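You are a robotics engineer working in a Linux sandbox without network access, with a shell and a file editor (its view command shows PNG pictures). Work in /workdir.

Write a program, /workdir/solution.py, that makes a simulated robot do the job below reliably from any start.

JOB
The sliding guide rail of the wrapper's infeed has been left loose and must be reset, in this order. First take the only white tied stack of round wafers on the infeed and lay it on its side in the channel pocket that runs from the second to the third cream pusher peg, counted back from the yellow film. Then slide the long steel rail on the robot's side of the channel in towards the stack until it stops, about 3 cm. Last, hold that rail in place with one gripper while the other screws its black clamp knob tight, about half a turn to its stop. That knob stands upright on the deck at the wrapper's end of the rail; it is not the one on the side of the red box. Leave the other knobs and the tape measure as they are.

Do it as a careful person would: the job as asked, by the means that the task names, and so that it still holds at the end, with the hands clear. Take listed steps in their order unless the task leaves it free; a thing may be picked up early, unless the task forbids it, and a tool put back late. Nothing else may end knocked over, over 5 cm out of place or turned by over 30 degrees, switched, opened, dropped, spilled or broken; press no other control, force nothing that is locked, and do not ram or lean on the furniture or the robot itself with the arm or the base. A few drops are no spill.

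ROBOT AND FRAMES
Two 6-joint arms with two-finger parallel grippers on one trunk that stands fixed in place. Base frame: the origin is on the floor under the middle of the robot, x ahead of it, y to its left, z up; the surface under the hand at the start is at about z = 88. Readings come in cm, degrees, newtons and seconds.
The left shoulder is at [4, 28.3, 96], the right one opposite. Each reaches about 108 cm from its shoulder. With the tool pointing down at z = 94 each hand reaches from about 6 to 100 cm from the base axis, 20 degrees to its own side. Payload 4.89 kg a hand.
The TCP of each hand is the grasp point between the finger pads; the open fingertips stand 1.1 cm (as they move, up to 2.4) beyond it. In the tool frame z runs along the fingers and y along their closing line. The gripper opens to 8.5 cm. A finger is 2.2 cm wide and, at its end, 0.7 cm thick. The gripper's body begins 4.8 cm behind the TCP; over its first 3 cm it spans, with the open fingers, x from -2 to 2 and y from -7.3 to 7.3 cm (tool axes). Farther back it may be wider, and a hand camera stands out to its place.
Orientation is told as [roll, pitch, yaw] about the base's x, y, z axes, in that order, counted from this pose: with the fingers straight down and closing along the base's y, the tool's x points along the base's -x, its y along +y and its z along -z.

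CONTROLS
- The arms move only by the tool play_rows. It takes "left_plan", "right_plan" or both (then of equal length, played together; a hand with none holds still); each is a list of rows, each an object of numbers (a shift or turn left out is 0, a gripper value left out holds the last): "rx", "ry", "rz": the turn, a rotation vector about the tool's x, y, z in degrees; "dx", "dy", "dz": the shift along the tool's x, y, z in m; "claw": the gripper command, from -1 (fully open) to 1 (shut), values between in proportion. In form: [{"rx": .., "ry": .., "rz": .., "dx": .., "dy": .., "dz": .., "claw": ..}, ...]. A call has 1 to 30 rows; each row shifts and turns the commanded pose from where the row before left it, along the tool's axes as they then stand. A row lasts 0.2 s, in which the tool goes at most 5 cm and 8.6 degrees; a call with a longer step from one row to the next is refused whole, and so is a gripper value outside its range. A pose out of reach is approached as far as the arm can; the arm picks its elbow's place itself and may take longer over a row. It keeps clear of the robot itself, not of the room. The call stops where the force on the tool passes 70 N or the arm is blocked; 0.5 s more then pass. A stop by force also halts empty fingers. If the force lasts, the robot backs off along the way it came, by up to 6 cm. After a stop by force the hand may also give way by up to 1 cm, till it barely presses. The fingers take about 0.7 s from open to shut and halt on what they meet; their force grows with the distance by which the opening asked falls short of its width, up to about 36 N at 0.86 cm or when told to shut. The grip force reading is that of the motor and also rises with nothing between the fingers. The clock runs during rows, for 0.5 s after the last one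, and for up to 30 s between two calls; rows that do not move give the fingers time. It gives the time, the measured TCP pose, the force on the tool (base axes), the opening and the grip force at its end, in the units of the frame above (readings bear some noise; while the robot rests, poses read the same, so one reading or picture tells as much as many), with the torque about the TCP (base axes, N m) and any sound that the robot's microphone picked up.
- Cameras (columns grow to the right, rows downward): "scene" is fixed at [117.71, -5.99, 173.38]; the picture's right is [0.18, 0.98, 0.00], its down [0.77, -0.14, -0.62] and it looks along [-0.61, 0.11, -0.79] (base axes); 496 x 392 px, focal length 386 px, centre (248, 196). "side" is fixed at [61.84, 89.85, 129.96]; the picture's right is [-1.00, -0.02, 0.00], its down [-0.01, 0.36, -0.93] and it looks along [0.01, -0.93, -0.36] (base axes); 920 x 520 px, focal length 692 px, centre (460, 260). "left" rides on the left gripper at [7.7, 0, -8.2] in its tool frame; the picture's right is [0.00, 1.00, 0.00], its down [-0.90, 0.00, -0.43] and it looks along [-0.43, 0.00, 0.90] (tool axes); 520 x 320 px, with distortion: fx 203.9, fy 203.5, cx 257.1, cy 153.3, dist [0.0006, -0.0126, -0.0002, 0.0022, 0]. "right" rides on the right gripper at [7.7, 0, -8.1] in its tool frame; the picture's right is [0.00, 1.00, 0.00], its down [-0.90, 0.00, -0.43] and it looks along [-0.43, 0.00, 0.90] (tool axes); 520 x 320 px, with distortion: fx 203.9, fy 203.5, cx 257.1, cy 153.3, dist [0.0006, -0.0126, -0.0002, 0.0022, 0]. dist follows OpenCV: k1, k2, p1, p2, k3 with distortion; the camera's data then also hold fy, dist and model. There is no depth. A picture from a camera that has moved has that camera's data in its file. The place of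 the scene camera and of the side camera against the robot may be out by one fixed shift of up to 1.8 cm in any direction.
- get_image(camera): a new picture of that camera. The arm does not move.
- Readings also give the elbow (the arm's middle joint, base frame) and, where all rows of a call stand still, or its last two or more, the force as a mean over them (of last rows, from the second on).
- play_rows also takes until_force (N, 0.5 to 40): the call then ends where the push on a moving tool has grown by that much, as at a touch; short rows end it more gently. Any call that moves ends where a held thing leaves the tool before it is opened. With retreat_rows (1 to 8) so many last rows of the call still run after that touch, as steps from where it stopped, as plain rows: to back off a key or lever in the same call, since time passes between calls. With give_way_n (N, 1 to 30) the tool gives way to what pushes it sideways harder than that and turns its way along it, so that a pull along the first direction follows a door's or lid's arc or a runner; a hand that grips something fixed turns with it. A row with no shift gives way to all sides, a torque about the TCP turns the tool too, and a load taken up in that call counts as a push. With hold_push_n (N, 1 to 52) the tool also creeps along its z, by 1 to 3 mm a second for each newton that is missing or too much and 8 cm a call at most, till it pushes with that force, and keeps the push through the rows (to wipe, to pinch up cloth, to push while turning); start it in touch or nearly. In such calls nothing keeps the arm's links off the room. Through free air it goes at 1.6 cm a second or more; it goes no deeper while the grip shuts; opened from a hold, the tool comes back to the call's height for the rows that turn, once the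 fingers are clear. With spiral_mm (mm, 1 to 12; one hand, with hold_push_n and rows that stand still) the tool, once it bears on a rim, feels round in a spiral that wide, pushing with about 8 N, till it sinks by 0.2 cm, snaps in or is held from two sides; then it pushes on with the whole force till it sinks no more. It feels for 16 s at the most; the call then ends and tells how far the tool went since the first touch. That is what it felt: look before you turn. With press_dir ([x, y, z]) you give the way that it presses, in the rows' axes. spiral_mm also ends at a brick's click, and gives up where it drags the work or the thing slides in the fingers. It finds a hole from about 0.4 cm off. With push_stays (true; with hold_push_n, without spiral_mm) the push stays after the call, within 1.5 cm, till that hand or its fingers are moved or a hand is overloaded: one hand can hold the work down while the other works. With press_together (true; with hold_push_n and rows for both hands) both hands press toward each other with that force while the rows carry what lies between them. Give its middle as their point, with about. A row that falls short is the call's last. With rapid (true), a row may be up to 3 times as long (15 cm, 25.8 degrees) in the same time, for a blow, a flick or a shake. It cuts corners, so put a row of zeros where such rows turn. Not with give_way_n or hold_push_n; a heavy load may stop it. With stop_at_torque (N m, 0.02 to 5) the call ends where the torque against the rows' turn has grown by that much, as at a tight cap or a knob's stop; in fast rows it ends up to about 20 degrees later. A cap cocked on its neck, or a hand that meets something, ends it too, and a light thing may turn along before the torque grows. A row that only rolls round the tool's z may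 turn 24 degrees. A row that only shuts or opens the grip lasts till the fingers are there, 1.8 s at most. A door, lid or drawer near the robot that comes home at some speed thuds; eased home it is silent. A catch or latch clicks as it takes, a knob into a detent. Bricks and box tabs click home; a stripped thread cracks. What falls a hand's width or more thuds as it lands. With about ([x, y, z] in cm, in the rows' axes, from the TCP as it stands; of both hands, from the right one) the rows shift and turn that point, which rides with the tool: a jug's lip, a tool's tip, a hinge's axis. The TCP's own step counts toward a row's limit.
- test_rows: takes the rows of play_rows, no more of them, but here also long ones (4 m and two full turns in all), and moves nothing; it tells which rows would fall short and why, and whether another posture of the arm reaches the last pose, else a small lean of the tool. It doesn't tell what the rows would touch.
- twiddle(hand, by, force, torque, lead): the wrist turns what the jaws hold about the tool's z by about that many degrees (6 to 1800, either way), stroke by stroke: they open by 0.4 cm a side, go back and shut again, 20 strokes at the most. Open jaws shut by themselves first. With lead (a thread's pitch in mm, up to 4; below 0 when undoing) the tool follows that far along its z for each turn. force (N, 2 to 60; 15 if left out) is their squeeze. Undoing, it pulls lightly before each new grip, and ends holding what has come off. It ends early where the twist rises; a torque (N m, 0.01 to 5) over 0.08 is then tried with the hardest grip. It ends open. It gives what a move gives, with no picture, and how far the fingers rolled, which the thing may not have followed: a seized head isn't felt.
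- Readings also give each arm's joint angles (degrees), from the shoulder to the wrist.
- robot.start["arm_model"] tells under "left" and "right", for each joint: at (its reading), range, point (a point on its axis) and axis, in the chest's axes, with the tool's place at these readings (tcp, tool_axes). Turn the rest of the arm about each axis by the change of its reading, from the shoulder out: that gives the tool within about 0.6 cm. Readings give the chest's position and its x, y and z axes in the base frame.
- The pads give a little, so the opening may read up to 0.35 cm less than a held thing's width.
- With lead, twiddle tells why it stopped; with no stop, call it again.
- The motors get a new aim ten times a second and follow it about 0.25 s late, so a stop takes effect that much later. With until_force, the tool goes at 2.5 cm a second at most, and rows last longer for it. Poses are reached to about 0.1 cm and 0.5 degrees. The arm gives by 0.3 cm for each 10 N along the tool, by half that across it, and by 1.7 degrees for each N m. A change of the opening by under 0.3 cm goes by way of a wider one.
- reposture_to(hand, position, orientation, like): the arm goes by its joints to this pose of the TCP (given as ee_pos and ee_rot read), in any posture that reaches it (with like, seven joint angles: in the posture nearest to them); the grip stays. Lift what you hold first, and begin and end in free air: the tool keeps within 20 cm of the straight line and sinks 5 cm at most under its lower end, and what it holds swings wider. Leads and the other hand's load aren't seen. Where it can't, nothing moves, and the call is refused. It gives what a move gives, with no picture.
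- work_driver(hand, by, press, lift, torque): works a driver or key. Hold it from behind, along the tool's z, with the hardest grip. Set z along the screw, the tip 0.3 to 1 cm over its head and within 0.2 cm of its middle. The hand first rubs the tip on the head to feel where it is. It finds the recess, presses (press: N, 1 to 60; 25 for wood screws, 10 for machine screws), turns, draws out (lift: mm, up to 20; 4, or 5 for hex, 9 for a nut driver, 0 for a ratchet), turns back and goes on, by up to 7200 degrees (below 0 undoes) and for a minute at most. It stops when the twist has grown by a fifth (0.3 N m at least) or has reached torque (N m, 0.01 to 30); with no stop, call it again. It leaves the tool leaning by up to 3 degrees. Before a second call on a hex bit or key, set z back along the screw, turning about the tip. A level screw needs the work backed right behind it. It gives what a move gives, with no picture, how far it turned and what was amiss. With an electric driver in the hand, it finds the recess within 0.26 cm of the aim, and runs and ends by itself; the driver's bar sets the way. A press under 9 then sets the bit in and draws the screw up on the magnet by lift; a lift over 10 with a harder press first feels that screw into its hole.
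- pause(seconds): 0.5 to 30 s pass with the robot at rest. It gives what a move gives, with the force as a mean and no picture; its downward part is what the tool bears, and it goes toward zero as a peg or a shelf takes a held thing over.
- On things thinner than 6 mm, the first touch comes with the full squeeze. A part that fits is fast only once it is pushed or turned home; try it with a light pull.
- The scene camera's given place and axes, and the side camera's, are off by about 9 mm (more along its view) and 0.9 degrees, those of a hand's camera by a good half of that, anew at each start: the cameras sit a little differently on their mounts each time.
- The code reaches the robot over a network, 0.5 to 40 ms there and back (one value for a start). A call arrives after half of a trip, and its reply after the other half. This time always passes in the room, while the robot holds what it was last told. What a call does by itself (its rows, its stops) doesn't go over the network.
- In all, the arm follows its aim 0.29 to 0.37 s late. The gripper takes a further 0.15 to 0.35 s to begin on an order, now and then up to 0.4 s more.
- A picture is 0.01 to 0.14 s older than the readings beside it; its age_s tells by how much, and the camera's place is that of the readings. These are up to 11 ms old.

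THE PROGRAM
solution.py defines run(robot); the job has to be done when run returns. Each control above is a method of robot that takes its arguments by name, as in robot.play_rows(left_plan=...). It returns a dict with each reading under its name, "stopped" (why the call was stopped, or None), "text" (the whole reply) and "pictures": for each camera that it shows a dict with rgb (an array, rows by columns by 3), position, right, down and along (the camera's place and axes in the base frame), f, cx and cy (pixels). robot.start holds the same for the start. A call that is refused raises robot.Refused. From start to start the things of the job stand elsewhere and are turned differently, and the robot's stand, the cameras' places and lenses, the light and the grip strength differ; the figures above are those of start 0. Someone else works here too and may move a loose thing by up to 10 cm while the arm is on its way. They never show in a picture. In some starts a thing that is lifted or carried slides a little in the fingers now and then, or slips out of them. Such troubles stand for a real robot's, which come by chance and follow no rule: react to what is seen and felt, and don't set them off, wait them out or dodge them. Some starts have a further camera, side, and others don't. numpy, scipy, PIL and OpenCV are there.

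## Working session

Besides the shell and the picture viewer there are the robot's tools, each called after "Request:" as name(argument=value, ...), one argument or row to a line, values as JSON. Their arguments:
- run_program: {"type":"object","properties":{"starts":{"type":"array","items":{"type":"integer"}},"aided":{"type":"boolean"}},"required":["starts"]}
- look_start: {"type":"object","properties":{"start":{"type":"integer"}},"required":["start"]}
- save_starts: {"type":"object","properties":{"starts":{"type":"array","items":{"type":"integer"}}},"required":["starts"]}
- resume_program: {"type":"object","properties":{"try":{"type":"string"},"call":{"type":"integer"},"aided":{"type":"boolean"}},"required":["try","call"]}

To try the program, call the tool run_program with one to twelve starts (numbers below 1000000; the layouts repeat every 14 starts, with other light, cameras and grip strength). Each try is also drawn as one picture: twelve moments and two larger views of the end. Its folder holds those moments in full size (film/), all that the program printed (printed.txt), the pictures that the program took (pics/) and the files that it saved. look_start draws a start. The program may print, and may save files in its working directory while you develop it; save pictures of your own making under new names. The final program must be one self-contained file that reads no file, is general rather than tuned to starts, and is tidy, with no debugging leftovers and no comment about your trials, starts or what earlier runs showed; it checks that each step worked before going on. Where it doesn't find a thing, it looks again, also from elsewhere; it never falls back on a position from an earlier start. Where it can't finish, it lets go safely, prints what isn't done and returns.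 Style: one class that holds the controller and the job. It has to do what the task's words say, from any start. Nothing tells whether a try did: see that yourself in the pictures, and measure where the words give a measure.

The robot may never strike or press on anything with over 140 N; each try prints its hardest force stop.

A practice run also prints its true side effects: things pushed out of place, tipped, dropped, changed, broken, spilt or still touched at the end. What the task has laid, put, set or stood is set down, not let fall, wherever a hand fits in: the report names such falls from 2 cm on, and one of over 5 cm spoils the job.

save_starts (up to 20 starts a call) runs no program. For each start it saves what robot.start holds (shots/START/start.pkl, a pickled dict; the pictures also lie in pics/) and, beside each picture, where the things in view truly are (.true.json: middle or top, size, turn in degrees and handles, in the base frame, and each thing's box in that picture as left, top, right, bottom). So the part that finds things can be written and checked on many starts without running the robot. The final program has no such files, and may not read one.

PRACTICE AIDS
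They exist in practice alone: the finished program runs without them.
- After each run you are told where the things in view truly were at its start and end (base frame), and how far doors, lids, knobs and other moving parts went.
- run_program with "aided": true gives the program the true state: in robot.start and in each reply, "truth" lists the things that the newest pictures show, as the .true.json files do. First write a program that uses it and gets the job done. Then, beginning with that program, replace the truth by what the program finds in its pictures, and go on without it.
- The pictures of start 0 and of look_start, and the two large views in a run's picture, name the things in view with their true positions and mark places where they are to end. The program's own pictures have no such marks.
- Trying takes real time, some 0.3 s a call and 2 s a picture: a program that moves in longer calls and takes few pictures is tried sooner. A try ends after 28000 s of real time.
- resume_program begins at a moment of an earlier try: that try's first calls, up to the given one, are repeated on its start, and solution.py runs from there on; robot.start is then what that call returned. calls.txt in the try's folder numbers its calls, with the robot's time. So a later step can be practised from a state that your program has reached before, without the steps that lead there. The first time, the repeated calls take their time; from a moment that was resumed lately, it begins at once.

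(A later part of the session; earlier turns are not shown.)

Request:
run_program(
  starts=[15,16,17,11,13,10],
  aided=true,
)

```text
start 15: the program ran to its end; ended at 586 s after 313 calls; force stops 0; side effects: stack tipped; picture: runs/009_start15/film.png
truly, at the start (base frame, cm): fanned tied wafer stack middle [83.4, 36.8, 91.8], turned -134.0 degrees; head feed pocket top [85.0, -8.7, 88.0], turned -90.0 degrees; sliding guide rail middle [74.7, 41.2, 90.3], slid to 3.0 (shut 0.0, open 3.0); head clamp knob middle [67.8, -35.0, 90.6], turned to 170.0 degrees (shut 0.0, open 180.0); tape measure middle [69.6, 35.0, 91.4], turned -90.0 degrees
truly, at the end (base frame, cm): fanned tied wafer stack middle [85.0, 18.5, 91.9], turned -116.0 degrees; head feed pocket top [85.0, -8.7, 88.0], turned -90.0 degrees; sliding guide rail middle [74.7, 41.2, 90.3], slid to 3.0 (shut 0.0, open 3.0); head clamp knob middle [67.8, -35.0, 90.6], turned to 170.0 degrees (shut 0.0, open 180.0); tape measure middle [69.6, 35.0, 91.4], turned -90.0 degrees; chain pusher middle [85.0, -19.5, 88.2], slid to -0.0 (shut -10.4, open 0.4); chain pusher middle [85.0, 45.0, 88.2], slid to -0.0 (shut -10.4, open 0.4); chain pusher middle [85.0, -41.0, 88.2], slid to -0.0 (shut -10.4, open 0.4); chain pusher middle [85.0, 23.5, 88.2], slid to -0.0 (shut -10.4, open 0.4); heater switch middle [50.0, -61.0, 94.1], turned to 60.0 degrees (shut 0.0, open 60.0); start button middle [41.0, -60.0, 93.7], slid to -0.0 (shut 0.0, open 0.5); former width knob middle [73.6, -60.0, 94.0], turned to 0.0 degrees (shut 0.0, open 270.0); wafer crumb middle [87.1, 55.0, 88.1], turned -65.0 degrees; chain carrier middle [85.5, 33.1, 79.4], slid to 0.0 (shut -100.8, open 110.4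); former cheek middle [80.4, -59.3, 92.4], slid to 0.0 (shut 0.0, open 1.2); chain carrier middle [85.5, 54.6, 79.4], slid to 0.0 (shut -79.3, open 132.0)
truly, parts that move: sliding guide rail slides from 0 (shut) to 30 (open) mm: 30 at the start, 30 to 30 on the way, 30 at the end; head clamp knob turns from 0 (shut) to 180 (open) degrees: 170 at the start, 170 to 170 on the way, 170 at the end; chain pusher slides from -104 (shut) to 4 (open) mm: -0 at the start, -0 to -0 on the way, -0 at the end; former cheek slides from 0 (shut) to 12 (open) mm: 0 at the start, 0 to 0 on the way, 0 at the end; former width knob turns from 0 (shut) to 270 (open) degrees: 0 at the start, 0 to 0 on the way, 0 at the end; unwind roller turns from 0 (shut) to 360 (open) degrees: -0.1 at the start, -0.1 to -0.1 on the way, -0.1 at the end; heater switch turns from 0 (shut) to 60 (open) degrees: 60 at the start, 60 to 60 on the way, 60 at the end; start button slides from 0 (shut) to 5 (open) mm: -0 at the start, -0 to -0 on the way, -0 at the end
Stopped: the stack could not be laid in the pocket. Not done: lay the stack in its pocket, slide the rail in, tighten the knob.

start 16: the program ran to its end; ended at 253 s after 169 calls; force stops 0; side effects: none; picture: runs/009_start16/film.png
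truly, at the start (base frame, cm): fanned tied wafer stack middle [84.6, 35.9, 91.7], turned -4.0 degrees; head feed pocket top [85.0, -13.7, 88.0], turned -90.0 degrees; sliding guide rail middle [74.7, 36.2, 90.3], slid to 3.0 (shut 0.0, open 3.0); head clamp knob middle [67.8, -40.0, 90.6], turned to 170.0 degrees (shut 0.0, open 180.0); tape measure middle [52.0, 26.5, 91.3], turned -90.0 degrees
truly, at the end (base frame, cm): fanned tied wafer stack middle [85.0, -13.9, 91.6], turned -90.0 degrees; head feed pocket top [85.0, -13.7, 88.0], turned -90.0 degrees; sliding guide rail middle [77.7, 36.2, 90.3], slid to 0.0 (shut 0.0, open 3.0); head clamp knob middle [67.8, -40.0, 90.6], turned to 4.7 degrees (shut 0.0, open 180.0); tape measure middle [52.0, 26.5, 91.3], turned -90.0 degrees; chain pusher middle [85.0, -24.5, 88.2], slid to -0.0 (shut -10.4, open 0.4); chain pusher middle [85.0, 40.0, 88.2], slid to -0.0 (shut -10.4, open 0.4); chain pusher middle [85.0, -46.0, 88.2], slid to -0.0 (shut -10.4, open 0.4); heater switch middle [50.0, -66.0, 94.1], turned to 60.0 degrees (shut 0.0, open 60.0); chain pusher middle [85.0, 18.5, 88.2], slid to -0.0 (shut -10.4, open 0.4); start button middle [41.0, -65.0, 93.7], slid to -0.0 (shut 0.0, open 0.5); former width knob middle [73.6, -65.0, 94.0], turned to 0.0 degrees (shut 0.0, open 270.0); chain carrier middle [85.5, 28.1, 79.4], slid to 0.0 (shut -100.8, open 110.4); former cheek middle [80.4, -64.3, 92.4], slid to 0.0 (shut 0.0, open 1.2); chain carrier middle [85.5, 18.5, 79.4], slid to 0.0 (shut -110.4, open 100.8); chain pusher middle [85.0, 61.5, 88.2], slid to -0.0 (shut -10.4, open 0.4)
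truly, parts that move: sliding guide rail slides from 0 (shut) to 30 (open) mm: 30 at the start, 0 to 30 on the way, 0 at the end; head clamp knob turns from 0 (shut) to 180 (open) degrees: 170 at the start, 0 to 170 on the way, 4.7 at the end; chain pusher slides from -104 (shut) to 4 (open) mm: -0 at the start, -0 to -0 on the way, -0 at the end; chain carrier slides from -1104 (shut) to 1008 (open) mm: 0 at the start, 0 to 0 on the way, 0 at the end; chain carrier slides from -1223 (shut) to 890 (open) mm: 0 at the start, 0 to 0 on the way, 0 at the end; former cheek slides from 0 (shut) to 12 (open) mm: 0 at the start, 0 to 0 on the way, 0 at the end; former width knob turns from 0 (shut) to 270 (open) degrees: 0 at the start, 0 to 0 on the way, 0 at the end; unwind roller turns from 0 (shut) to 360 (open) degrees: -0.1 at the start, -0.1 to -0.1 on the way, -0.1 at the end
Stopped: the knob was not seen to come to its stop. Not done: tighten the knob.

start 17: the program ran to its end; ended at 220 s after 145 calls; force stops 0; side effects: none; picture: runs/009_start17/film.png
truly, at the start (base frame, cm): fanned tied wafer stack middle [83.6, 37.8, 91.7], turned 93.0 degrees; head feed pocket top [85.0, -8.7, 88.0], turned -90.0 degrees; sliding guide rail middle [74.7, 41.2, 90.3], slid to 3.0 (shut 0.0, open 3.0); head clamp knob middle [67.8, -35.0, 90.6], turned to 170.0 degrees (shut 0.0, open 180.0); tape measure middle [45.4, 35.0, 91.3], turned -90.0 degrees
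truly, at the end (base frame, cm): fanned tied wafer stack middle [85.1, -8.8, 91.6], turned 90.0 degrees; head feed pocket top [85.0, -8.7, 88.0], turned -90.0 degrees; sliding guide rail middle [77.7, 41.2, 90.3], slid to 0.0 (shut 0.0, open 3.0); head clamp knob middle [67.8, -35.0, 90.6], turned to 0.7 degrees (shut 0.0, open 180.0); tape measure middle [45.4, 35.0, 91.3], turned -90.0 degrees; chain pusher middle [85.0, 45.0, 88.2], slid to -0.0 (shut -10.4, open 0.4); chain pusher middle [85.0, -19.5, 88.2], slid to -0.0 (shut -10.4, open 0.4); chain pusher middle [85.0, -41.0, 88.2], slid to -0.0 (shut -10.4, open 0.4); chain pusher middle [85.0, 23.5, 88.2], slid to -0.0 (shut -10.4, open 0.4); heater switch middle [50.0, -61.0, 94.1], turned to 60.0 degrees (shut 0.0, open 60.0); start button middle [41.0, -60.0, 93.7], slid to -0.0 (shut 0.0, open 0.5); former width knob middle [73.6, -60.0, 94.0], turned to 0.0 degrees (shut 0.0, open 270.0); chain carrier middle [85.5, 33.1, 79.4], slid to 0.0 (shut -100.8, open 110.4); chain carrier middle [85.5, 45.0, 79.4], slid to 0.0 (shut -89.0, open 122.3); chain carrier middle [85.4, -19.5, 79.4], slid to 0.0 (shut -153.4, open 57.8); chain carrier middle [85.4, -41.0, 79.4], slid to 0.0 (shut -175.0, open 36.3)
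truly, parts that move: sliding guide rail slides from 0 (shut) to 30 (open) mm: 30 at the start, -0 to 30 on the way, 0 at the end; head clamp knob turns from 0 (shut) to 180 (open) degrees: 170 at the start, 0.7 to 170 on the way, 0.7 at the end; chain pusher slides from -104 (shut) to 4 (open) mm: -0 at the start, -0 to -0 on the way, -0 at the end; chain carrier slides from -1438 (shut) to 675 (open) mm: 0 at the start, 0 to 0 on the way, 0 at the end; chain carrier slides from -1008 (shut) to 1104 (open) mm: 0 at the start, 0 to 0 on the way, 0 at the end; chain carrier slides from -1320 (shut) to 793 (open) mm: 0 at the start, 0 to 0 on the way, 0 at the end; chain carrier slides from -1534 (shut) to 578 (open) mm: 0 at the start, 0 to 0 on the way, 0 at the end; chain carrier slides from -890 (shut) to 1223 (open) mm: 0 at the start, 0 to 0 on the way, 0 at the end
Done.

start 11: the program ran to its end; ended at 193 s after 129 calls; force stops 0; side effects: none; picture: runs/009_start11/film.png
truly, at the start (base frame, cm): fanned tied wafer stack middle [73.4, 33.7, 91.7], turned -99.0 degrees; head feed pocket top [75.0, -13.7, 88.0], turned -90.0 degrees; sliding guide rail middle [64.7, 36.2, 90.3], slid to 3.0 (shut 0.0, open 3.0); head clamp knob middle [57.8, -40.0, 90.6], turned to 170.0 degrees (shut 0.0, open 180.0); chain pusher middle [75.0, 18.5, 88.2], slid to -0.0 (shut -10.4, open 0.4); chain pusher middle [75.0, -24.5, 88.2], slid to -0.0 (shut -10.4, open 0.4); tape measure middle [42.0, 47.9, 91.3], turned -90.0 degrees; chain pusher middle [75.0, 40.0, 88.2], slid to -0.0 (shut -10.4, open 0.4); chain pusher middle [75.0, -3.0, 88.2], slid to -0.0 (shut -10.4, open 0.4)
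truly, at the end (base frame, cm): fanned tied wafer stack middle [75.0, -13.6, 91.6], turned -90.0 degrees; head feed pocket top [75.0, -13.7, 88.0], turned -90.0 degrees; sliding guide rail middle [67.7, 36.2, 90.3], slid to 0.0 (shut 0.0, open 3.0); head clamp knob middle [57.8, -40.0, 90.6], turned to -0.0 degrees (shut 0.0, open 180.0); tape measure middle [42.0, 47.9, 91.3], turned -90.0 degrees; chain pusher middle [75.0, -24.5, 88.2], slid to -0.0 (shut -10.4, open 0.4); chain pusher middle [75.0, 40.0, 88.2], slid to -0.0 (shut -10.4, open 0.4); chain pusher middle [75.0, -46.0, 88.2], slid to -0.0 (shut -10.4, open 0.4); heater switch middle [40.0, -66.0, 94.1], turned to 60.0 degrees (shut 0.0, open 60.0); chain pusher middle [75.0, 18.5, 88.2], slid to -0.0 (shut -10.4, open 0.4); former width knob middle [63.6, -65.0, 94.0], turned to 0.0 degrees (shut 0.0, open 270.0); start button middle [31.0, -65.0, 93.7], slid to -0.0 (shut 0.0, open 0.5); chain carrier middle [75.5, 28.1, 79.4], slid to 0.0 (shut -100.8, open 110.4); chain pusher middle [75.0, 28.1, 78.2], slid to -0.0 (shut -0.4, open 10.4); former cheek middle [70.4, -64.3, 92.4], slid to 0.0 (shut 0.0, open 1.2); chain carrier middle [75.5, 18.5, 79.4], slid to 0.0 (shut -110.4, open 100.8)
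truly, parts that move: sliding guide rail slides from 0 (shut) to 30 (open) mm: 30 at the start, -0 to 30 on the way, 0 at the end; head clamp knob turns from 0 (shut) to 180 (open) degrees: 170 at the start, -0 to 170 on the way, -0 at the end; chain pusher slides from -104 (shut) to 4 (open) mm: -0 at the start, -0 to -0 on the way, -0 at the end; chain carrier slides from -1320 (shut) to 793 (open) mm: 0 at the start, 0 to 0 on the way, 0 at the end; chain carrier slides from -1438 (shut) to 675 (open) mm: 0 at the start, 0 to 0 on the way, 0 at the end; chain carrier slides from -1223 (shut) to 890 (open) mm: 0 at the start, 0 to 0 on the way, 0 at the end; chain carrier slides from -1534 (shut) to 578 (open) mm: 0 at the start, 0 to 0 on the way, 0 at the end; chain carrier slides from -793 (shut) to 1320 (open) mm: 0 at the start, 0 to 0 on the way, 0 at the end
Done.

start 13: the program ran to its end; ended at 169 s after 112 calls; force stops 0; side effects: none; picture: runs/009_start13/film.png
truly, at the start (base frame, cm): fanned tied wafer stack middle [75.0, 29.6, 91.6], turned -90.0 degrees; head feed pocket top [75.0, -18.7, 88.0], turned -90.0 degrees; sliding guide rail middle [64.7, 31.3, 90.3], slid to 3.0 (shut 0.0, open 3.0); head clamp knob middle [57.8, -45.0, 90.6], turned to 170.0 degrees (shut 0.0, open 180.0); tape measure middle [31.8, 24.5, 91.3], turned -92.0 degrees; chain pusher middle [75.0, 13.6, 88.2], slid to -0.0 (shut -10.4, open 0.4); chain pusher middle [75.0, -29.4, 88.2], slid to -0.0 (shut -10.4, open 0.4); chain pusher middle [75.0, 35.1, 88.2], slid to -0.0 (shut -10.4, open 0.4); chain pusher middle [75.0, -7.9, 88.2], slid to -0.0 (shut -10.4, open 0.4)
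truly, at the end (base frame, cm): fanned tied wafer stack middle [75.0, -19.0, 91.6], turned -90.0 degrees; sliding guide rail middle [67.7, 31.3, 90.3], slid to -0.0 (shut 0.0, open 3.0); head clamp knob middle [57.8, -45.0, 90.6], turned to -0.0 degrees (shut 0.0, open 180.0); tape measure middle [31.8, 24.5, 91.3], turned -92.0 degrees; chain pusher middle [75.0, 35.1, 88.2], slid to -0.0 (shut -10.4, open 0.4); chain pusher middle [75.0, -29.4, 88.2], slid to -0.0 (shut -10.4, open 0.4); heater switch middle [40.1, -71.0, 94.1], turned to 60.0 degrees (shut 0.0, open 60.0); chain pusher middle [75.0, -50.9, 88.2], slid to -0.0 (shut -10.4, open 0.4); chain pusher middle [75.0, 13.6, 88.2], slid to -0.0 (shut -10.4, open 0.4); start button middle [31.0, -70.0, 93.7], slid to -0.0 (shut 0.0, open 0.5); former width knob middle [63.7, -70.0, 94.0], turned to 0.0 degrees (shut 0.0, open 270.0); chain carrier middle [75.5, 35.1, 79.4], slid to 0.0 (shut -89.0, open 122.3); former cheek middle [70.5, -69.3, 92.4], slid to 0.0 (shut 0.0, open 1.2); chain carrier middle [75.5, 13.6, 79.4], slid to 0.0 (shut -110.4, open 100.8); chain carrier middle [75.5, 44.7, 79.4], slid to 0.0 (shut -79.3, open 132.0); stop button middle [31.0, -78.0, 93.7], slid to -0.0 (shut 0.0, open 0.5)
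truly, parts that move: sliding guide rail slides from 0 (shut) to 30 (open) mm: 30 at the start, -0 to 30 on the way, -0 at the end; head clamp knob turns from 0 (shut) to 180 (open) degrees: 170 at the start, -0 to 170 on the way, -0 at the end; chain pusher slides from -104 (shut) to 4 (open) mm: -0 at the start, -0 to -0 on the way, -0 at the end; chain carrier slides from -1320 (shut) to 793 (open) mm: 0 at the start, 0 to 0 on the way, 0 at the end; chain carrier slides from -1223 (shut) to 890 (open) mm: 0 at the start, 0 to 0 on the way, 0 at the end; chain carrier slides from -793 (shut) to 1320 (open) mm: 0 at the start, 0 to 0 on the way, 0 at the end; chain carrier slides from -1438 (shut) to 675 (open) mm: 0 at the start, 0 to 0 on the way, 0 at the end; chain carrier slides from -675 (shut) to 1438 (open) mm: 0 at the start, 0 to 0 on the way, 0 at the end
Done.

start 10: the program ran to its end; ended at 203 s after 128 calls; force stops 0; side effects: none; picture: runs/009_start10/film.png
truly, at the start (base frame, cm): fanned tied wafer stack middle [78.5, 12.0, 91.7], turned 57.0 degrees; head feed pocket top [80.0, -13.7, 88.0], turned -90.0 degrees; sliding guide rail middle [69.7, 36.3, 90.3], slid to 3.0 (shut 0.0, open 3.0); head clamp knob middle [62.8, -40.0, 90.6], turned to 170.0 degrees (shut 0.0, open 180.0); tape measure middle [32.3, 29.7, 91.3], turned -90.0 degrees; chain pusher middle [80.0, 18.5, 88.2], slid to -0.0 (shut -10.4, open 0.4); chain pusher middle [80.0, -24.5, 88.2], slid to -0.0 (shut -10.4, open 0.4); chain pusher middle [80.0, -3.0, 88.2], slid to -0.0 (shut -10.4, open 0.4); chain pusher middle [80.0, -46.0, 88.2], slid to -0.0 (shut -10.4, open 0.4); heater switch middle [45.0, -66.0, 94.1], turned to 60.0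 degrees (shut 0.0, open 60.0)
truly, at the end (base frame, cm): fanned tied wafer stack middle [80.0, -13.4, 91.6], turned 90.0 degrees; head feed pocket top [80.0, -13.7, 88.0], turned -90.0 degrees; sliding guide rail middle [72.7, 36.3, 90.3], slid to 0.0 (shut 0.0, open 3.0); head clamp knob middle [62.8, -40.0, 90.6], turned to 1.5 degrees (shut 0.0, open 180.0); tape measure middle [32.3, 29.7, 91.3], turned -90.0 degrees; chain pusher middle [80.0, 40.0, 88.2], slid to -0.0 (shut -10.4, open 0.4); chain pusher middle [80.0, -24.5, 88.2], slid to -0.0 (shut -10.4, open 0.4); chain pusher middle [80.0, -46.0, 88.2], slid to -0.0 (shut -10.4, open 0.4); chain pusher middle [80.0, 18.5, 88.2], slid to -0.0 (shut -10.4, open 0.4); heater switch middle [45.0, -66.0, 94.1], turned to 60.0 degrees (shut 0.0, open 60.0); start button middle [36.0, -65.0, 93.7], slid to -0.0 (shut 0.0, open 0.5); former width knob middle [68.7, -65.0, 94.0], turned to 0.0 degrees (shut 0.0, open 270.0); chain carrier middle [80.4, -36.3, 79.4], slid to 0.0 (shut -165.3, open 46.0); chain carrier middle [80.5, 28.2, 79.4], slid to 0.0 (shut -100.8, open 110.4); chain carrier middle [80.5, 40.0, 79.4], slid to 0.0 (shut -89.0, open 122.3); chain carrier middle [80.4, -24.5, 79.4], slid to 0.0 (shut -153.4, open 57.8)
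truly, parts that move: sliding guide rail slides from 0 (shut) to 30 (open) mm: 30 at the start, -0 to 30 on the way, 0 at the end; head clamp knob turns from 0 (shut) to 180 (open) degrees: 170 at the start, 1.5 to 170 on the way, 1.5 at the end; chain pusher slides from -104 (shut) to 4 (open) mm: -0 at the start, -0 to -0 on the way, -0 at the end; heater switch turns from 0 (shut) to 60 (open) degrees: 60 at the start, 60 to 60 on the way, 60 at the end; chain carrier slides from -1008 (shut) to 1104 (open) mm: 0 at the start, 0 to 0 on the way, 0 at the end; chain carrier slides from -1438 (shut) to 675 (open) mm: 0 at the start, 0 to 0 on the way, 0 at the end; chain carrier slides from -1104 (shut) to 1008 (open) mm: 0 at the start, 0 to 0 on the way, 0 at the end; chain carrier slides from -1223 (shut) to 890 (open) mm: 0 at the start, 0 to 0 on the way, 0 at the end
Done.
```

```bash
cd /workdir && wc main.py && cat main.py | sed -n 1,420p
```

```text
  751  4571 38506 main.py
"""Resets the sliding guide rail on the infeed of a flow wrapper.

Lengths are in cm, angles in degrees and forces in N. Places are told in the deck frame: its origin lies
on the chain slot at deck height, x points across the channel away from the robot, y away from the film
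and z up. A pose is a place with the tool's axes; a stack is x, y, z, yaw and pitch of its middle.
"""
from types import SimpleNamespace

import cv2
import numpy as np
from scipy.ndimage import map_coordinates
from scipy.optimize import least_squares
from scipy.spatial.transform import Rotation

HANDS = ('left', 'right')
ACROSS, ALONG, UP = np.eye(3)

# The machine's parts and the stack.
DECK_Z = 88.0
SLOT_HALF, FAR_WALL = 0.7, 4.1
RAIL_WIDTH, RAIL_HEIGHT, RAIL_BEVEL, RAIL_TRAVEL = 6.5, 4.5, 0.25, 3.0
PEG_HALF, PEG_HEIGHT = (0.5, 0.3), 3.8
KNOB_RADIUS, KNOB_HEIGHT, KNOB_LOBES, LOBE_DEPTH = 1.77, 3.6, 7, 0.15
STACK_RADIUS, STACK_HALF = 3.7, 4.5

# The gripper: how far its tips stand beyond the TCP by opening, and a finger's thickness by height.
FULL_OPENING = 8.5
TIP_REACH = ((0.0, 3.3, 6.5, 7.3, 8.5), (2.4, 2.33, 1.78, 1.54, 1.1))
FINGER_PROFILE = ((0.0, 0.6, 0.75, 3.8, 4.15, 4.5), (0.7, 0.7, 1.3, 1.3, 2.0, 3.1))
# Edges of an open finger's pad that its camera sees (first point, last point, samples), from the pad's face.
PAD_OUTLINE = (((1.065, 0.50, 0.82), (1.065, 0.10, 0.82), 4),
               ((0.80, -0.134, 0.82), (-0.70, -0.134, 0.82), 8),
               ((-1.017, -0.043, 0.32), (-1.017, -0.043, -2.48), 14),
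               ((1.065, 0.647, 0.22), (1.065, 0.647, 0.67), 4))
# Convex parts of one half of the open gripper, as tool y and z.
GRIPPER_PARTS = (((4.1, 0.9), (5.2, 0.9), (5.7, 0.2), (5.9, -3.2), (4.1, -3.2)),
                 ((4.4, -2.9), (7.8, -3.3), (7.8, -6.0), (2.2, -6.0)),
                 ((0.0, -4.7), (2.6, -4.7), (3.5, -6.0), (0.0, -6.0)))

# How the job is done.
LOOK_X, LOOK_Z = -7.0, 19.0
LANE_X, CARRY_Z = -2.8, 8.4
LAY_X, LAY_LEAN = -0.5, 21.0
STACK_SEEN = 0.6
TOUCH_FORCE = 5.0
KNOB_OPENING = 6.0
STIFF_TORQUE, MOST_TORQUE = 0.4, 1.0


def steps(low, high, step):
    return np.arange(low, high + step / 2, step)


def grid(*ranges):
    return np.stack(np.meshgrid(*ranges, indexing='ij'), -1)


def unit(vectors):
    return vectors / (np.linalg.norm(vectors, axis=-1, keepdims=True) + 1e-9)


def seen_mean(values, axis, least=0.0):
    """Mean of the finite values; NaN where no more than the share `least` of them is finite."""
    seen = np.isfinite(values)
    total = np.where(seen, values, 0).sum(axis)
    return np.where(seen.mean(axis) > least, total / np.maximum(seen.sum(axis), 1), np.nan)


def tool_axes(roll=0.0, pitch=0.0, yaw=0.0):
    return Rotation.from_euler('xyz', [roll, pitch, yaw], degrees=True).as_matrix() @ np.diag([-1.0, 1.0, -1.0])


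def half_turn(angle):
    """The angle folded into -90 to 90."""
    return (angle + 90) % 180 - 90


class RailReset:
    """The controller and the job."""

    def __init__(self, robot):
        self.robot = robot
        self.state = robot.start
        self.origin, self.axes = DECK_Z * UP, np.eye(3)
        self.aims = {hand: self.measured(hand) for hand in HANDS}
        self.mounts = {hand: np.zeros(6) for hand in HANDS}
        self.hidden = {}
        self.views = []
        self.film = self.pegs = self.pocket = self.rail_edge = self.carrier = None

    # ---------------------------------------------------------------- motion

    def to_base(self, points):
        return self.origin + np.asarray(points, float) @ self.axes.T

    def to_deck(self, points):
        return (np.asarray(points, float) - self.origin) @ self.axes

    def measured(self, hand):
        """The hand's pose in the base frame."""
        return np.array(self.state[hand + '_ee_pos'], float), tool_axes(*self.state[hand + '_ee_rot'])

    def pose(self, hand):
        """The hand's commanded pose in the deck frame."""
        place, tool = self.aims[hand]
        return self.to_deck(place), self.axes.T @ tool

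    def opening(self, hand):
        return self.state[hand + '_grip_width']

    def rows(self, hand, goal, count):
        """Rows that take the hand straight to the goal."""
        place, tool = self.pose(hand)
        shift = (goal[0] - place) / count / 100
        turn = Rotation.from_matrix(tool.T @ goal[1]).as_rotvec() / count
        shifts = [shift @ tool @ Rotation.from_rotvec(index * turn).as_matrix() for index in range(count)]
        keys = ('dx', 'dy', 'dz', 'rx', 'ry', 'rz')
        return [dict(zip(keys, np.r_[local, np.degrees(turn)].tolist())) for local in shifts]

    def move(self, goals, stride=4.0, **options):
        """Moves each hand straight to its goal pose; tells whether nothing ended the move early."""
        count = 1
        for hand, goal in goals.items():
            place, tool = self.pose(hand)
            angle = np.degrees(Rotation.from_matrix(tool.T @ goal[1]).magnitude())
            count = max(count, int(np.ceil(max(np.linalg.norm(goal[0] - place) / stride, angle / 8))))
        plans = {hand + '_plan': self.rows(hand, goal, count) for hand, goal in goals.items()}
        for first in range(0, count, 30):
            self.state = self.robot.play_rows(**{name: rows[first:first + 30] for name, rows in plans.items()},
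                                              **options)
            if self.state['stopped'] or 'out of reach' in self.state['text']:
                self.settle(*goals)
                return False
        self.aims.update({hand: (self.to_base(place), self.axes @ tool) for hand, (place, tool) in goals.items()})
        return True

    def shift(self, hand, offset, stride=4.0, **options):
        place, tool = self.pose(hand)
        return self.move({hand: (place + offset, tool)}, stride, **options)

    def feel(self, hand, goal, force=TOUCH_FORCE):
        """Moves gently towards the goal till something is touched; returns how far it fell short."""
        self.move({hand: goal}, 0.5, until_force=force)
        return np.linalg.norm(goal[0] - self.pose(hand)[0])

    def approach(self, hand, goal):
        """Feels along the tool to the goal, correcting its line on the way; tells whether it got there."""
        place, tool = goal
        if self.feel(hand, (place - 3 * tool[:, 2], tool)) > 0.2:
            return False
        self.settle(hand)
        return self.feel(hand, goal) < 0.5

    def settle(self, *hands):
        """Lets the arms come to rest and takes the hands' measured poses as the commanded ones."""
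        self.state = self.robot.pause(seconds=0.5)
        self.aims.update({hand: self.measured(hand) for hand in hands})

    def reachable(self, hand, goal):
        reply = self.robot.test_rows(**{hand + '_plan': self.rows(hand, goal, 4)})
        return 'every row is in reach' in reply['text']

    def grip(self, hand, opening):
        self.state = self.robot.play_rows(**{hand + '_plan': [{'claw': 1 - 2 * opening / FULL_OPENING}]})

    def holds(self, hand, width):
        return abs(self.opening(hand) - width) < 0.45

    def draw_back(self, hand):
        """Draws the loosened fingers straight back and opens them fully."""
        self.shift(hand, -8 * self.pose(hand)[1][:, 2], 1.5)
        self.grip(hand, FULL_OPENING)
        self.settle(hand)

    def release(self, hand, opening=FULL_OPENING):
        self.grip(hand, opening)
        self.draw_back(hand)

    @staticmethod
    def overhead(y, x=LOOK_X):
        return np.array([x, y, LOOK_Z]), tool_axes()

    def parked(self, hand):
        """A pose that is clear of the machine and of the other arm's work."""
        return self.overhead(self.film + (90 if hand == 'left' else 25), -28)

    # ---------------------------------------------------------------- cameras

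    def add_view(self, hand, picture):
        rgb = picture['rgb'].astype(np.float32)
        self.views.append(SimpleNamespace(hand=hand, picture=picture, rgb=rgb, grey=rgb.mean(axis=2)))
        return self.views[-1]

    def look(self, goals):
        """Takes the open hands to the goals and returns a view from each."""
        self.move(goals)
        self.settle(*goals)
        views = [self.add_view(hand, self.robot.get_image(camera=hand)['pictures'][hand]) for hand in goals]
        return [self.add_layers(view) for view in views] if self.hidden else views

    @staticmethod
    def camera_pose(picture, mount):
        axes = np.array([picture['right'], picture['down'], picture['along']], float)
        place = np.array(picture['position'], float) + mount[:3] @ axes
        return place, Rotation.from_rotvec(mount[3:], degrees=True).as_matrix() @ axes

    @staticmethod
    def lens(picture, points):
        """Pixels of points that are given in the camera's axes."""
        depth = np.maximum(points[..., 2], 1e-3)
        x, y = points[..., 0] / depth, points[..., 1] / depth
        k1, k2, p1, p2, k3 = picture.get('dist', np.zeros(5))
        r2 = np.minimum(x * x + y * y, 3.0)
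        gain = 1 + r2 * (k1 + r2 * (k2 + r2 * k3))
        u = x * gain + 2 * p1 * x * y + p2 * (r2 + 2 * x * x)
        v = y * gain + 2 * p2 * x * y + p1 * (r2 + 2 * y * y)
        return np.stack([picture['cx'] + picture['f'] * u, picture['cy'] + picture.get('fy', picture['f']) * v], -1)

    def project(self, picture, mount, points):
        place, axes = self.camera_pose(picture, mount)
        return self.lens(picture, (points - place) @ axes.T)

    def pixels(self, view, points):
        return self.project(view.picture, self.mounts[view.hand], self.to_base(points))

    def eye(self, view):
        return self.to_deck(self.camera_pose(view.picture, self.mounts[view.hand])[0])

    @staticmethod
    def sample(image, pixels):
        return map_coordinates(image, [pixels[..., 1], pixels[..., 0]], order=1, mode='constant', cval=np.nan)

    def read(self, view, layer, points):
        return self.sample(getattr(view, layer), self.pixels(view, points))

    def calibrate(self, hand):
        """Finds how the hand's camera really sits on its mount from the outline of the finger pads."""
        start = self.robot.start
        picture, tcp, tool = start['pictures'][hand], start[hand + '_ee_pos'], tool_axes(*start[hand + '_ee_rot'])
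        points, ahead = [], []
        for first, last, count in PAD_OUTLINE:
            for side in (1, -1):
                edge = (np.linspace(first, last, count) + ALONG * start[hand + '_grip_width'] / 2) * [1, side, 1]
                points.append(edge)
                ahead.append(edge + 0.01 * side * (edge[-1] - edge[0]))
        points, ahead = (tcp + np.vstack(part) @ tool.T for part in (points, ahead))

        def outline(mount):
            pixels = self.project(picture, mount, points)
            return pixels, unit(self.project(picture, mount, ahead) - pixels)[:, ::-1] * [-1, 1]

        grey = cv2.GaussianBlur(np.max([view.grey for view in self.views if view.hand == hand], axis=0), (0, 0), 0.7)
        level = np.log(grey + 20)
        place, axes = self.camera_pose(picture, np.zeros(6))
        shifts = grid(steps(-1.2, 1.2, 0.1), steps(-1.2, 1.2, 0.1), steps(-2.6, 2.6, 0.2)).reshape(-1, 1, 3)
        pixels, normals = self.lens(picture, (points - place) @ axes.T - shifts), outline(np.zeros(6))[1]
        contrast = self.sample(level, pixels + 2 * normals) - self.sample(level, pixels - 2 * normals)
        mount = np.r_[shifts[np.nan_to_num(contrast).clip(-0.4, 0.4).mean(axis=1).argmax(), 0], 0, 0, 0]
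        offsets, spread = steps(-3, 3, 0.1), np.array([0.3, 0.3, 0.7, 0.3, 0.3, 0.3])
        for _ in range(2):
            pixels, normals = outline(mount)
            probes, step = pixels[:, None] + offsets[:, None] * normals[:, None], 0.7 * normals[:, None]
            rise = np.nan_to_num(self.sample(grey, probes + step) - self.sample(grey, probes - step))
            weight = np.maximum(rise - 0.6 * rise.max(axis=1, keepdims=True), 0) + 1e-9
            edges = pixels + normals * (weight @ offsets / weight.sum(axis=1))[:, None]
            mount = least_squares(lambda m: np.r_[((outline(m)[0] - edges) * normals).sum(axis=1) / 0.8, m / spread],
                                  mount, loss='soft_l1').x
        self.mounts[hand] = mount

        mask = np.zeros(grey.shape, np.uint8)
        for part in GRIPPER_PARTS:
            for side in (1, -1):
                corners = tcp + np.array([(x, side * y, z) for x in (-1.4, 1.4) for y, z in part]) @ tool.T
                hull = cv2.convexHull(self.project(picture, mount, corners).round().astype(np.int32))
                cv2.fillConvexPoly(mask, hull, 1)
        self.hidden[hand] = cv2.dilate(mask, np.ones((7, 7), np.uint8)) > 0

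    def add_layers(self, view):
        """Adds maps of brightness, cream tint, rib direction and wafer texture; NaN behind the gripper."""
        def blur(image, sigma):
            return cv2.GaussianBlur(np.ascontiguousarray(image, np.float32), (0, 0), sigma)

        free = np.where(self.hidden[view.hand], np.nan, 1).astype(np.float32)
        level, colour = np.log(view.grey + 10), np.log(view.rgb + 10)
        view.level = level * free
        view.cream = (colour[..., 1] - 0.25 * colour[..., 0] - 0.75 * colour[..., 2]) * free
        fine = blur(level, 0.6) - blur(level, 2.5)
        slope = (cv2.Sobel(fine, -1, 1, 0, scale=0.125) + 1j * cv2.Sobel(fine, -1, 0, 1, scale=0.125)) ** 2
        view.ribs = (blur(slope.real, 1.2) + 1j * blur(slope.imag, 1.2)) / (blur(abs(slope), 1.2) + 0.012 ** 2) * free
        level = blur(level, 0.5)
        crest = cv2.morphologyEx(level, cv2.MORPH_CLOSE, cv2.getStructuringElement(cv2.MORPH_ELLIPSE, (5, 5)))
        grooves = blur(np.minimum(crest - level, 0.15), 2)
        view.wafer = (grooves / 0.05).clip(0, 1) * ((crest - np.nanmedian(view.level) + 0.1) / 0.4).clip(0, 1) * free
        return view

    # ---------------------------------------------------------------- finding things

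    @staticmethod
    def climb(score, start, spans, rounds=5):
        """Best parameters near the start and their score, by ever finer grids."""
        best, spans = np.array(start, float), np.array(spans, float)
        for _ in range(rounds):
            trials = best + grid(*[np.linspace(-span, span, 5 if span else 1) for span in spans]).reshape(-1, len(best))
            values = np.nan_to_num(score(trials), nan=-1.0)
            best, spans = trials[values.argmax()], spans / 2
        return best, values.max()

    @staticmethod
    def peaks(trials, values, count, apart):
        """The best few trials that lie apart from each other."""
        values, found = np.nan_to_num(values, nan=-1.0), []
        for _ in range(count):
            found.append(trials[values.argmax()])
            values = np.where(np.linalg.norm(trials[:, :2] - found[-1][:2], axis=1) < apart, -2.0, values)
        return found

    def align_with_slot(self, views, xs, angles):
        """Lays the deck frame on the dark chain slot; tells whether it was seen."""
        best = -np.inf, None, None
        for angle in angles:
            turn = Rotation.from_euler('z', angle, degrees=True).as_matrix()
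            points = grid(xs, steps(-45, 55, 1.0), [0.0])[:, :, 0] @ turn.T
            level = np.hstack([self.read(view, 'level', points) for view in views])
            darker = np.minimum(level[:-24], level[24:] + 0.2) - level[6:-18]
            score = np.nan_to_num(seen_mean(darker.clip(-0.2, 0.9), 1, 0.15))
            if score.max() > best[0]:
                edge = np.nan_to_num(seen_mean(np.diff(level[score.argmax():][:8], axis=0), 1))
                weight = np.maximum(0.5 * edge.min() - edge, 0) + 1e-9
                near_edge = xs[score.argmax()] + 0.05 + 0.1 * weight @ np.arange(7) / weight.sum()
                best = score.max(), turn @ ACROSS * (near_edge + SLOT_HALF), turn
        if best[0] < 0.4:
            return False
        self.origin, self.axes = self.to_base(best[1]), self.axes @ best[2]
        return True

    def film_mouth(self, views):
        """Where along the channel the yellow film comes down to it, or None; its mirror images lie lower."""
        points = grid([0.0], steps(-110, 20, 1.0), steps(5, 12, 0.5))[0]
        shares = []
        for view in views:
            red, green, blue = np.moveaxis(view.rgb, 2, 0)
            yellow = (red > 50) & (blue < 0.45 * red) & (green > 0.55 * red) & (green < 0.98 * red)
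            shares.append(np.nan_to_num(self.sample(yellow.astype(np.float32), self.pixels(view, points))).mean(axis=1))
        covered = np.convolve(np.max(shares, axis=0), np.ones(3) / 3, 'same') > 0.25
        return points[covered, 0, 1].max() if covered.any() else None

    def peg_score(self, views, feet):
        body = feet[..., None, :] + np.linspace(0.25, 1, 6)[:, None] * UP * PEG_HEIGHT
        top = body[..., -1:, :]
        scores = []
        for view in views:
            side = 0.95 * unit(np.cross(UP, feet - self.eye(view)))[..., None, :]
            middle, one, other = (self.read(view, 'cream', body + k * side) for k in (0, 1, -1))
            tint = ((middle - np.maximum(one, other)) / 0.06).clip(-1, 1)
            inner = self.read(view, 'level', top + grid([-0.25, 0.25], [-0.15, 0.15], [0]).reshape(-1, 3))
            outer = self.read(view, 'level', top + [[0.9, 0, 0], [0, 0.7, 0], [0, -0.7, 0], [-0.9, 0, 0]])
            shine = ((inner.mean(axis=-1, keepdims=True) - outer) / 0.4).clip(-1, 1)
            scores.append(0.6 * tint.mean(axis=-1) + 0.4 * shine.mean(axis=-1))
        return seen_mean(np.array(scores), 0)

    def find_pegs(self, views):
        """The evenly spaced pegs, counted back from the film; None unless the first three show."""
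        ys = steps(self.film + 2, self.film + 130, 0.1)
        score = np.nan_to_num(self.peg_score(views, ys[:, None] * ALONG))
        trials = grid(steps(0, 1, 0.004), steps(15, 30, 0.02)).reshape(-1, 2)
        chains = ys[0] + (trials[:, :1] + np.arange(8)) * trials[:, 1:]
        pegs = chains[np.interp(chains[:, :5], ys, score).sum(axis=1).argmax()]
        return pegs if np.interp(pegs[:3], ys, score).min() > 0.2 else None

    def find_rail_edge(self, views):
        """x of the sliding rail's inner face, from the bright lines of its two bevels, or None."""
        xs = steps(-16.5, -3.4, 0.05)
        points = grid(xs, steps(self.pegs[1] - 10, self.pegs[3], 0.5), [RAIL_HEIGHT])[:, :, 0]
        level = np.hstack([self.read(view, 'level', points) for view in views])
        brighter = [seen_mean((level[7:-7] - beside).clip(-0.1, 0.1), 1) for beside in (level[:-14], level[14:])]
        ridge = np.convolve(np.nan_to_num(np.minimum(*brighter)).clip(0), np.hanning(11) / 5, 'same')
        apart = round((RAIL_WIDTH - 2 * RAIL_BEVEL) / 0.05)
        score = np.sqrt(ridge[apart:] * ridge[:-apart])
        return xs[7 + apart + score.argmax()] + RAIL_BEVEL if score.max() > 0.006 else None

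    def knob_score(self, view, trials):
        """How well an upright star knob at each x, y and turn fits the view."""
        around = np.linspace(0, 2 * np.pi, 6 * KNOB_LOBES, endpoint=False)
        radius = KNOB_RADIUS + LOBE_DEPTH * np.cos(KNOB_LOBES * around)
        normal = around + np.arctan2(LOBE_DEPTH * KNOB_LOBES * np.sin(KNOB_LOBES * around), radius)
        centre = (trials * [1, 1, 0] + KNOB_HEIGHT * UP)[:, None]

        def ray(angles):
            angles = angles + np.radians(trials[:, 2:])
            return np.stack([np.cos(angles), np.sin(angles), np.zeros_like(angles)], -1)

        rim, out = centre + radius[:, None] * ray(around), 0.14 * ray(normal)
        edge = self.read(view, 'level', rim + out) - self.read(view, 'level', rim - out)
        face = self.read(view, 'level', centre + np.resize([0.5, 1.25, 1.25], len(around))[:, None] * ray(around))
        rough = np.minimum(abs(face - face.mean(axis=-1, keepdims=True)) / 0.3, 1)
        return np.tanh(edge / 0.25).mean(axis=-1) - rough.mean(axis=-1)

    def knob_in(self, view, xs, ys):
        trials = grid(xs, ys, np.arange(4) * 90 / KNOB_LOBES).reshape(-1, 3)
        fits = [self.climb(lambda near: self.knob_score(view, near), start, [0.3, 0.3, 12])
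                for start in self.peaks(trials, self.knob_score(view, trials), 4, 1.0)]
        return max(fits, key=lambda fit: fit[1])

    def knob_from_above(self, knob):
        """x, y and turn of the knob in a close view from right above its supposed place, or None."""
        view, = self.look({'right': (np.array([knob[0] + 3, knob[1], 12]), tool_axes())})
        knob, score = self.knob_in(view, knob[0] + steps(-1, 1, 0.2), knob[1] + steps(-1, 1, 0.2))
        return knob if score > 0.12 else None

    def find_knob(self):
        """The clamp knob that stands on the deck behind the rail's end."""
        x = self.rail_edge - RAIL_WIDTH - 3.5
        for dx, dy in ((3, 14), (6, 10), (0, 18), (3, 30)):
            view, = self.look({'right': (np.array([x + dx, self.pegs[0] + dy, 15]), tool_axes())})
            knob, score = self.knob_in(view, steps(x - 2.5, x + 2, 0.2), steps(self.pegs[0] + 2, self.pegs[1] + 8, 0.2))
            knob = self.knob_from_above(knob) if score > 0 else None
            if knob is not None:
                return knob
        raise RuntimeError('the clamp knob was not found')
```

```bash
cd /workdir; ls runs; cat dev/hooks.py
```

```text
002_start0
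003_start0
004_start0
005_start0
006_start1
006_start2
006_start3
006_start4
006_start5
006_start6
006_start7
007_start0
007_start4
008_start10
008_start11
008_start12
008_start13
008_start15
008_start16
008_start17
008_start19
008_start8
008_start9
009_start10
009_start11
009_start13
009_start15
009_start16
009_start17


# ---- development hooks (never in the final file)
import inspect, pickle, time
np.set_printoptions(precision=2, suppress=True, linewidth=200)


class Spy:
    def __init__(self, robot, job):
        self._r, self.start, self.Refused, self.job = robot, robot.start, robot.Refused, job
        self.shots, self.log = [], open('log.txt', 'w')
        self.truth = {t['name']: t for t in robot.start.get('truth', [])}

    def __getattr__(self, name):
        def call(**kw):
            r = getattr(self._r, name)(**kw)
            tag = '/'.join(f.function for f in reversed(inspect.stack(0)[1:7]) if f.function not in ('run', '<listcomp>', 'call', 'traced', '<genexpr>', '<module>'))
            if name == 'get_image':
                for t in r.get('truth', []):
                    self.truth[t['name']] = t
                self.shots.append(dict(tag=tag, cam=kw['camera'], pic=r['pictures'][kw['camera']], truth=r.get('truth', [])))
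            elif name == 'test_rows':
                print(tag, r['text'][:200], file=self.log)
            else:
                hs = [h for h in HANDS if h + '_plan' in kw]
                print('%6.1f' % r['clock'], tag, {k: v for k, v in kw.items() if 'plan' not in k}, *['%s %s %s F%s T%s w%.2f g%.1f' % (h[0], r[h + '_ee_pos'], r[h + '_ee_rot'], r[h + '_contact_force'], r[h + '_wrist_torque'], r[h + '_grip_width'], r[h + '_gripper_force']) for h in (hs or HANDS)], r['stopped'] or '', 'OUT OF REACH' if 'out of reach' in r['text'] else '', file=self.log)
                if r['stopped']:
                    print('       TEXT', r['text'][:400].replace('\n', ' | '), file=self.log)
            self.log.flush()
            return r
        return call


def run(robot):
    spy = Spy(robot, None)
    job = RailReset(spy)

    def trace(name):
        f = getattr(job, name)
        def traced(*a, **k):
            t0 = time.process_time()
            r = f(*a, **k)
            x = r
            if name == 'plan_grasp':
                x = (r[0][0] - a[0][:3]) @ r[0][1], Rotation.from_matrix(r[0][1] @ np.diag([-1, 1, -1])).as_euler('xyz', degrees=True), r[1]
            if name in ('fit_stack', 'knob_in'):
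                x = job.to_base([*r[0][:2], r[0][2] if name == 'fit_stack' else 0]), r[0][2:], round(float(r[1]), 2)
            if name == 'find_stack':
                x = r[0]
            if name == 'align_with_slot':
                x = r, job.origin, np.degrees(job.axes[1, 0])
            print('   =>', name, x, '(%.1fs)' % (time.process_time() - t0), file=spy.log)
            return r
        setattr(job, name, traced)
    for name in ('align_with_slot', 'film_mouth', 'find_pegs', 'find_rail_edge', 'fit_stack', 'knob_in', 'plan_grasp', 'pick_stack', 'carry_stack', 'in_pocket', 'stroke'):
        trace(name)
    try:
        job.run()
    finally:
        pickle.dump(dict(start=dict(robot.start), shots=spy.shots, mounts=job.mounts), open('data2.pkl', 'wb'))
        spy.log.close()
```

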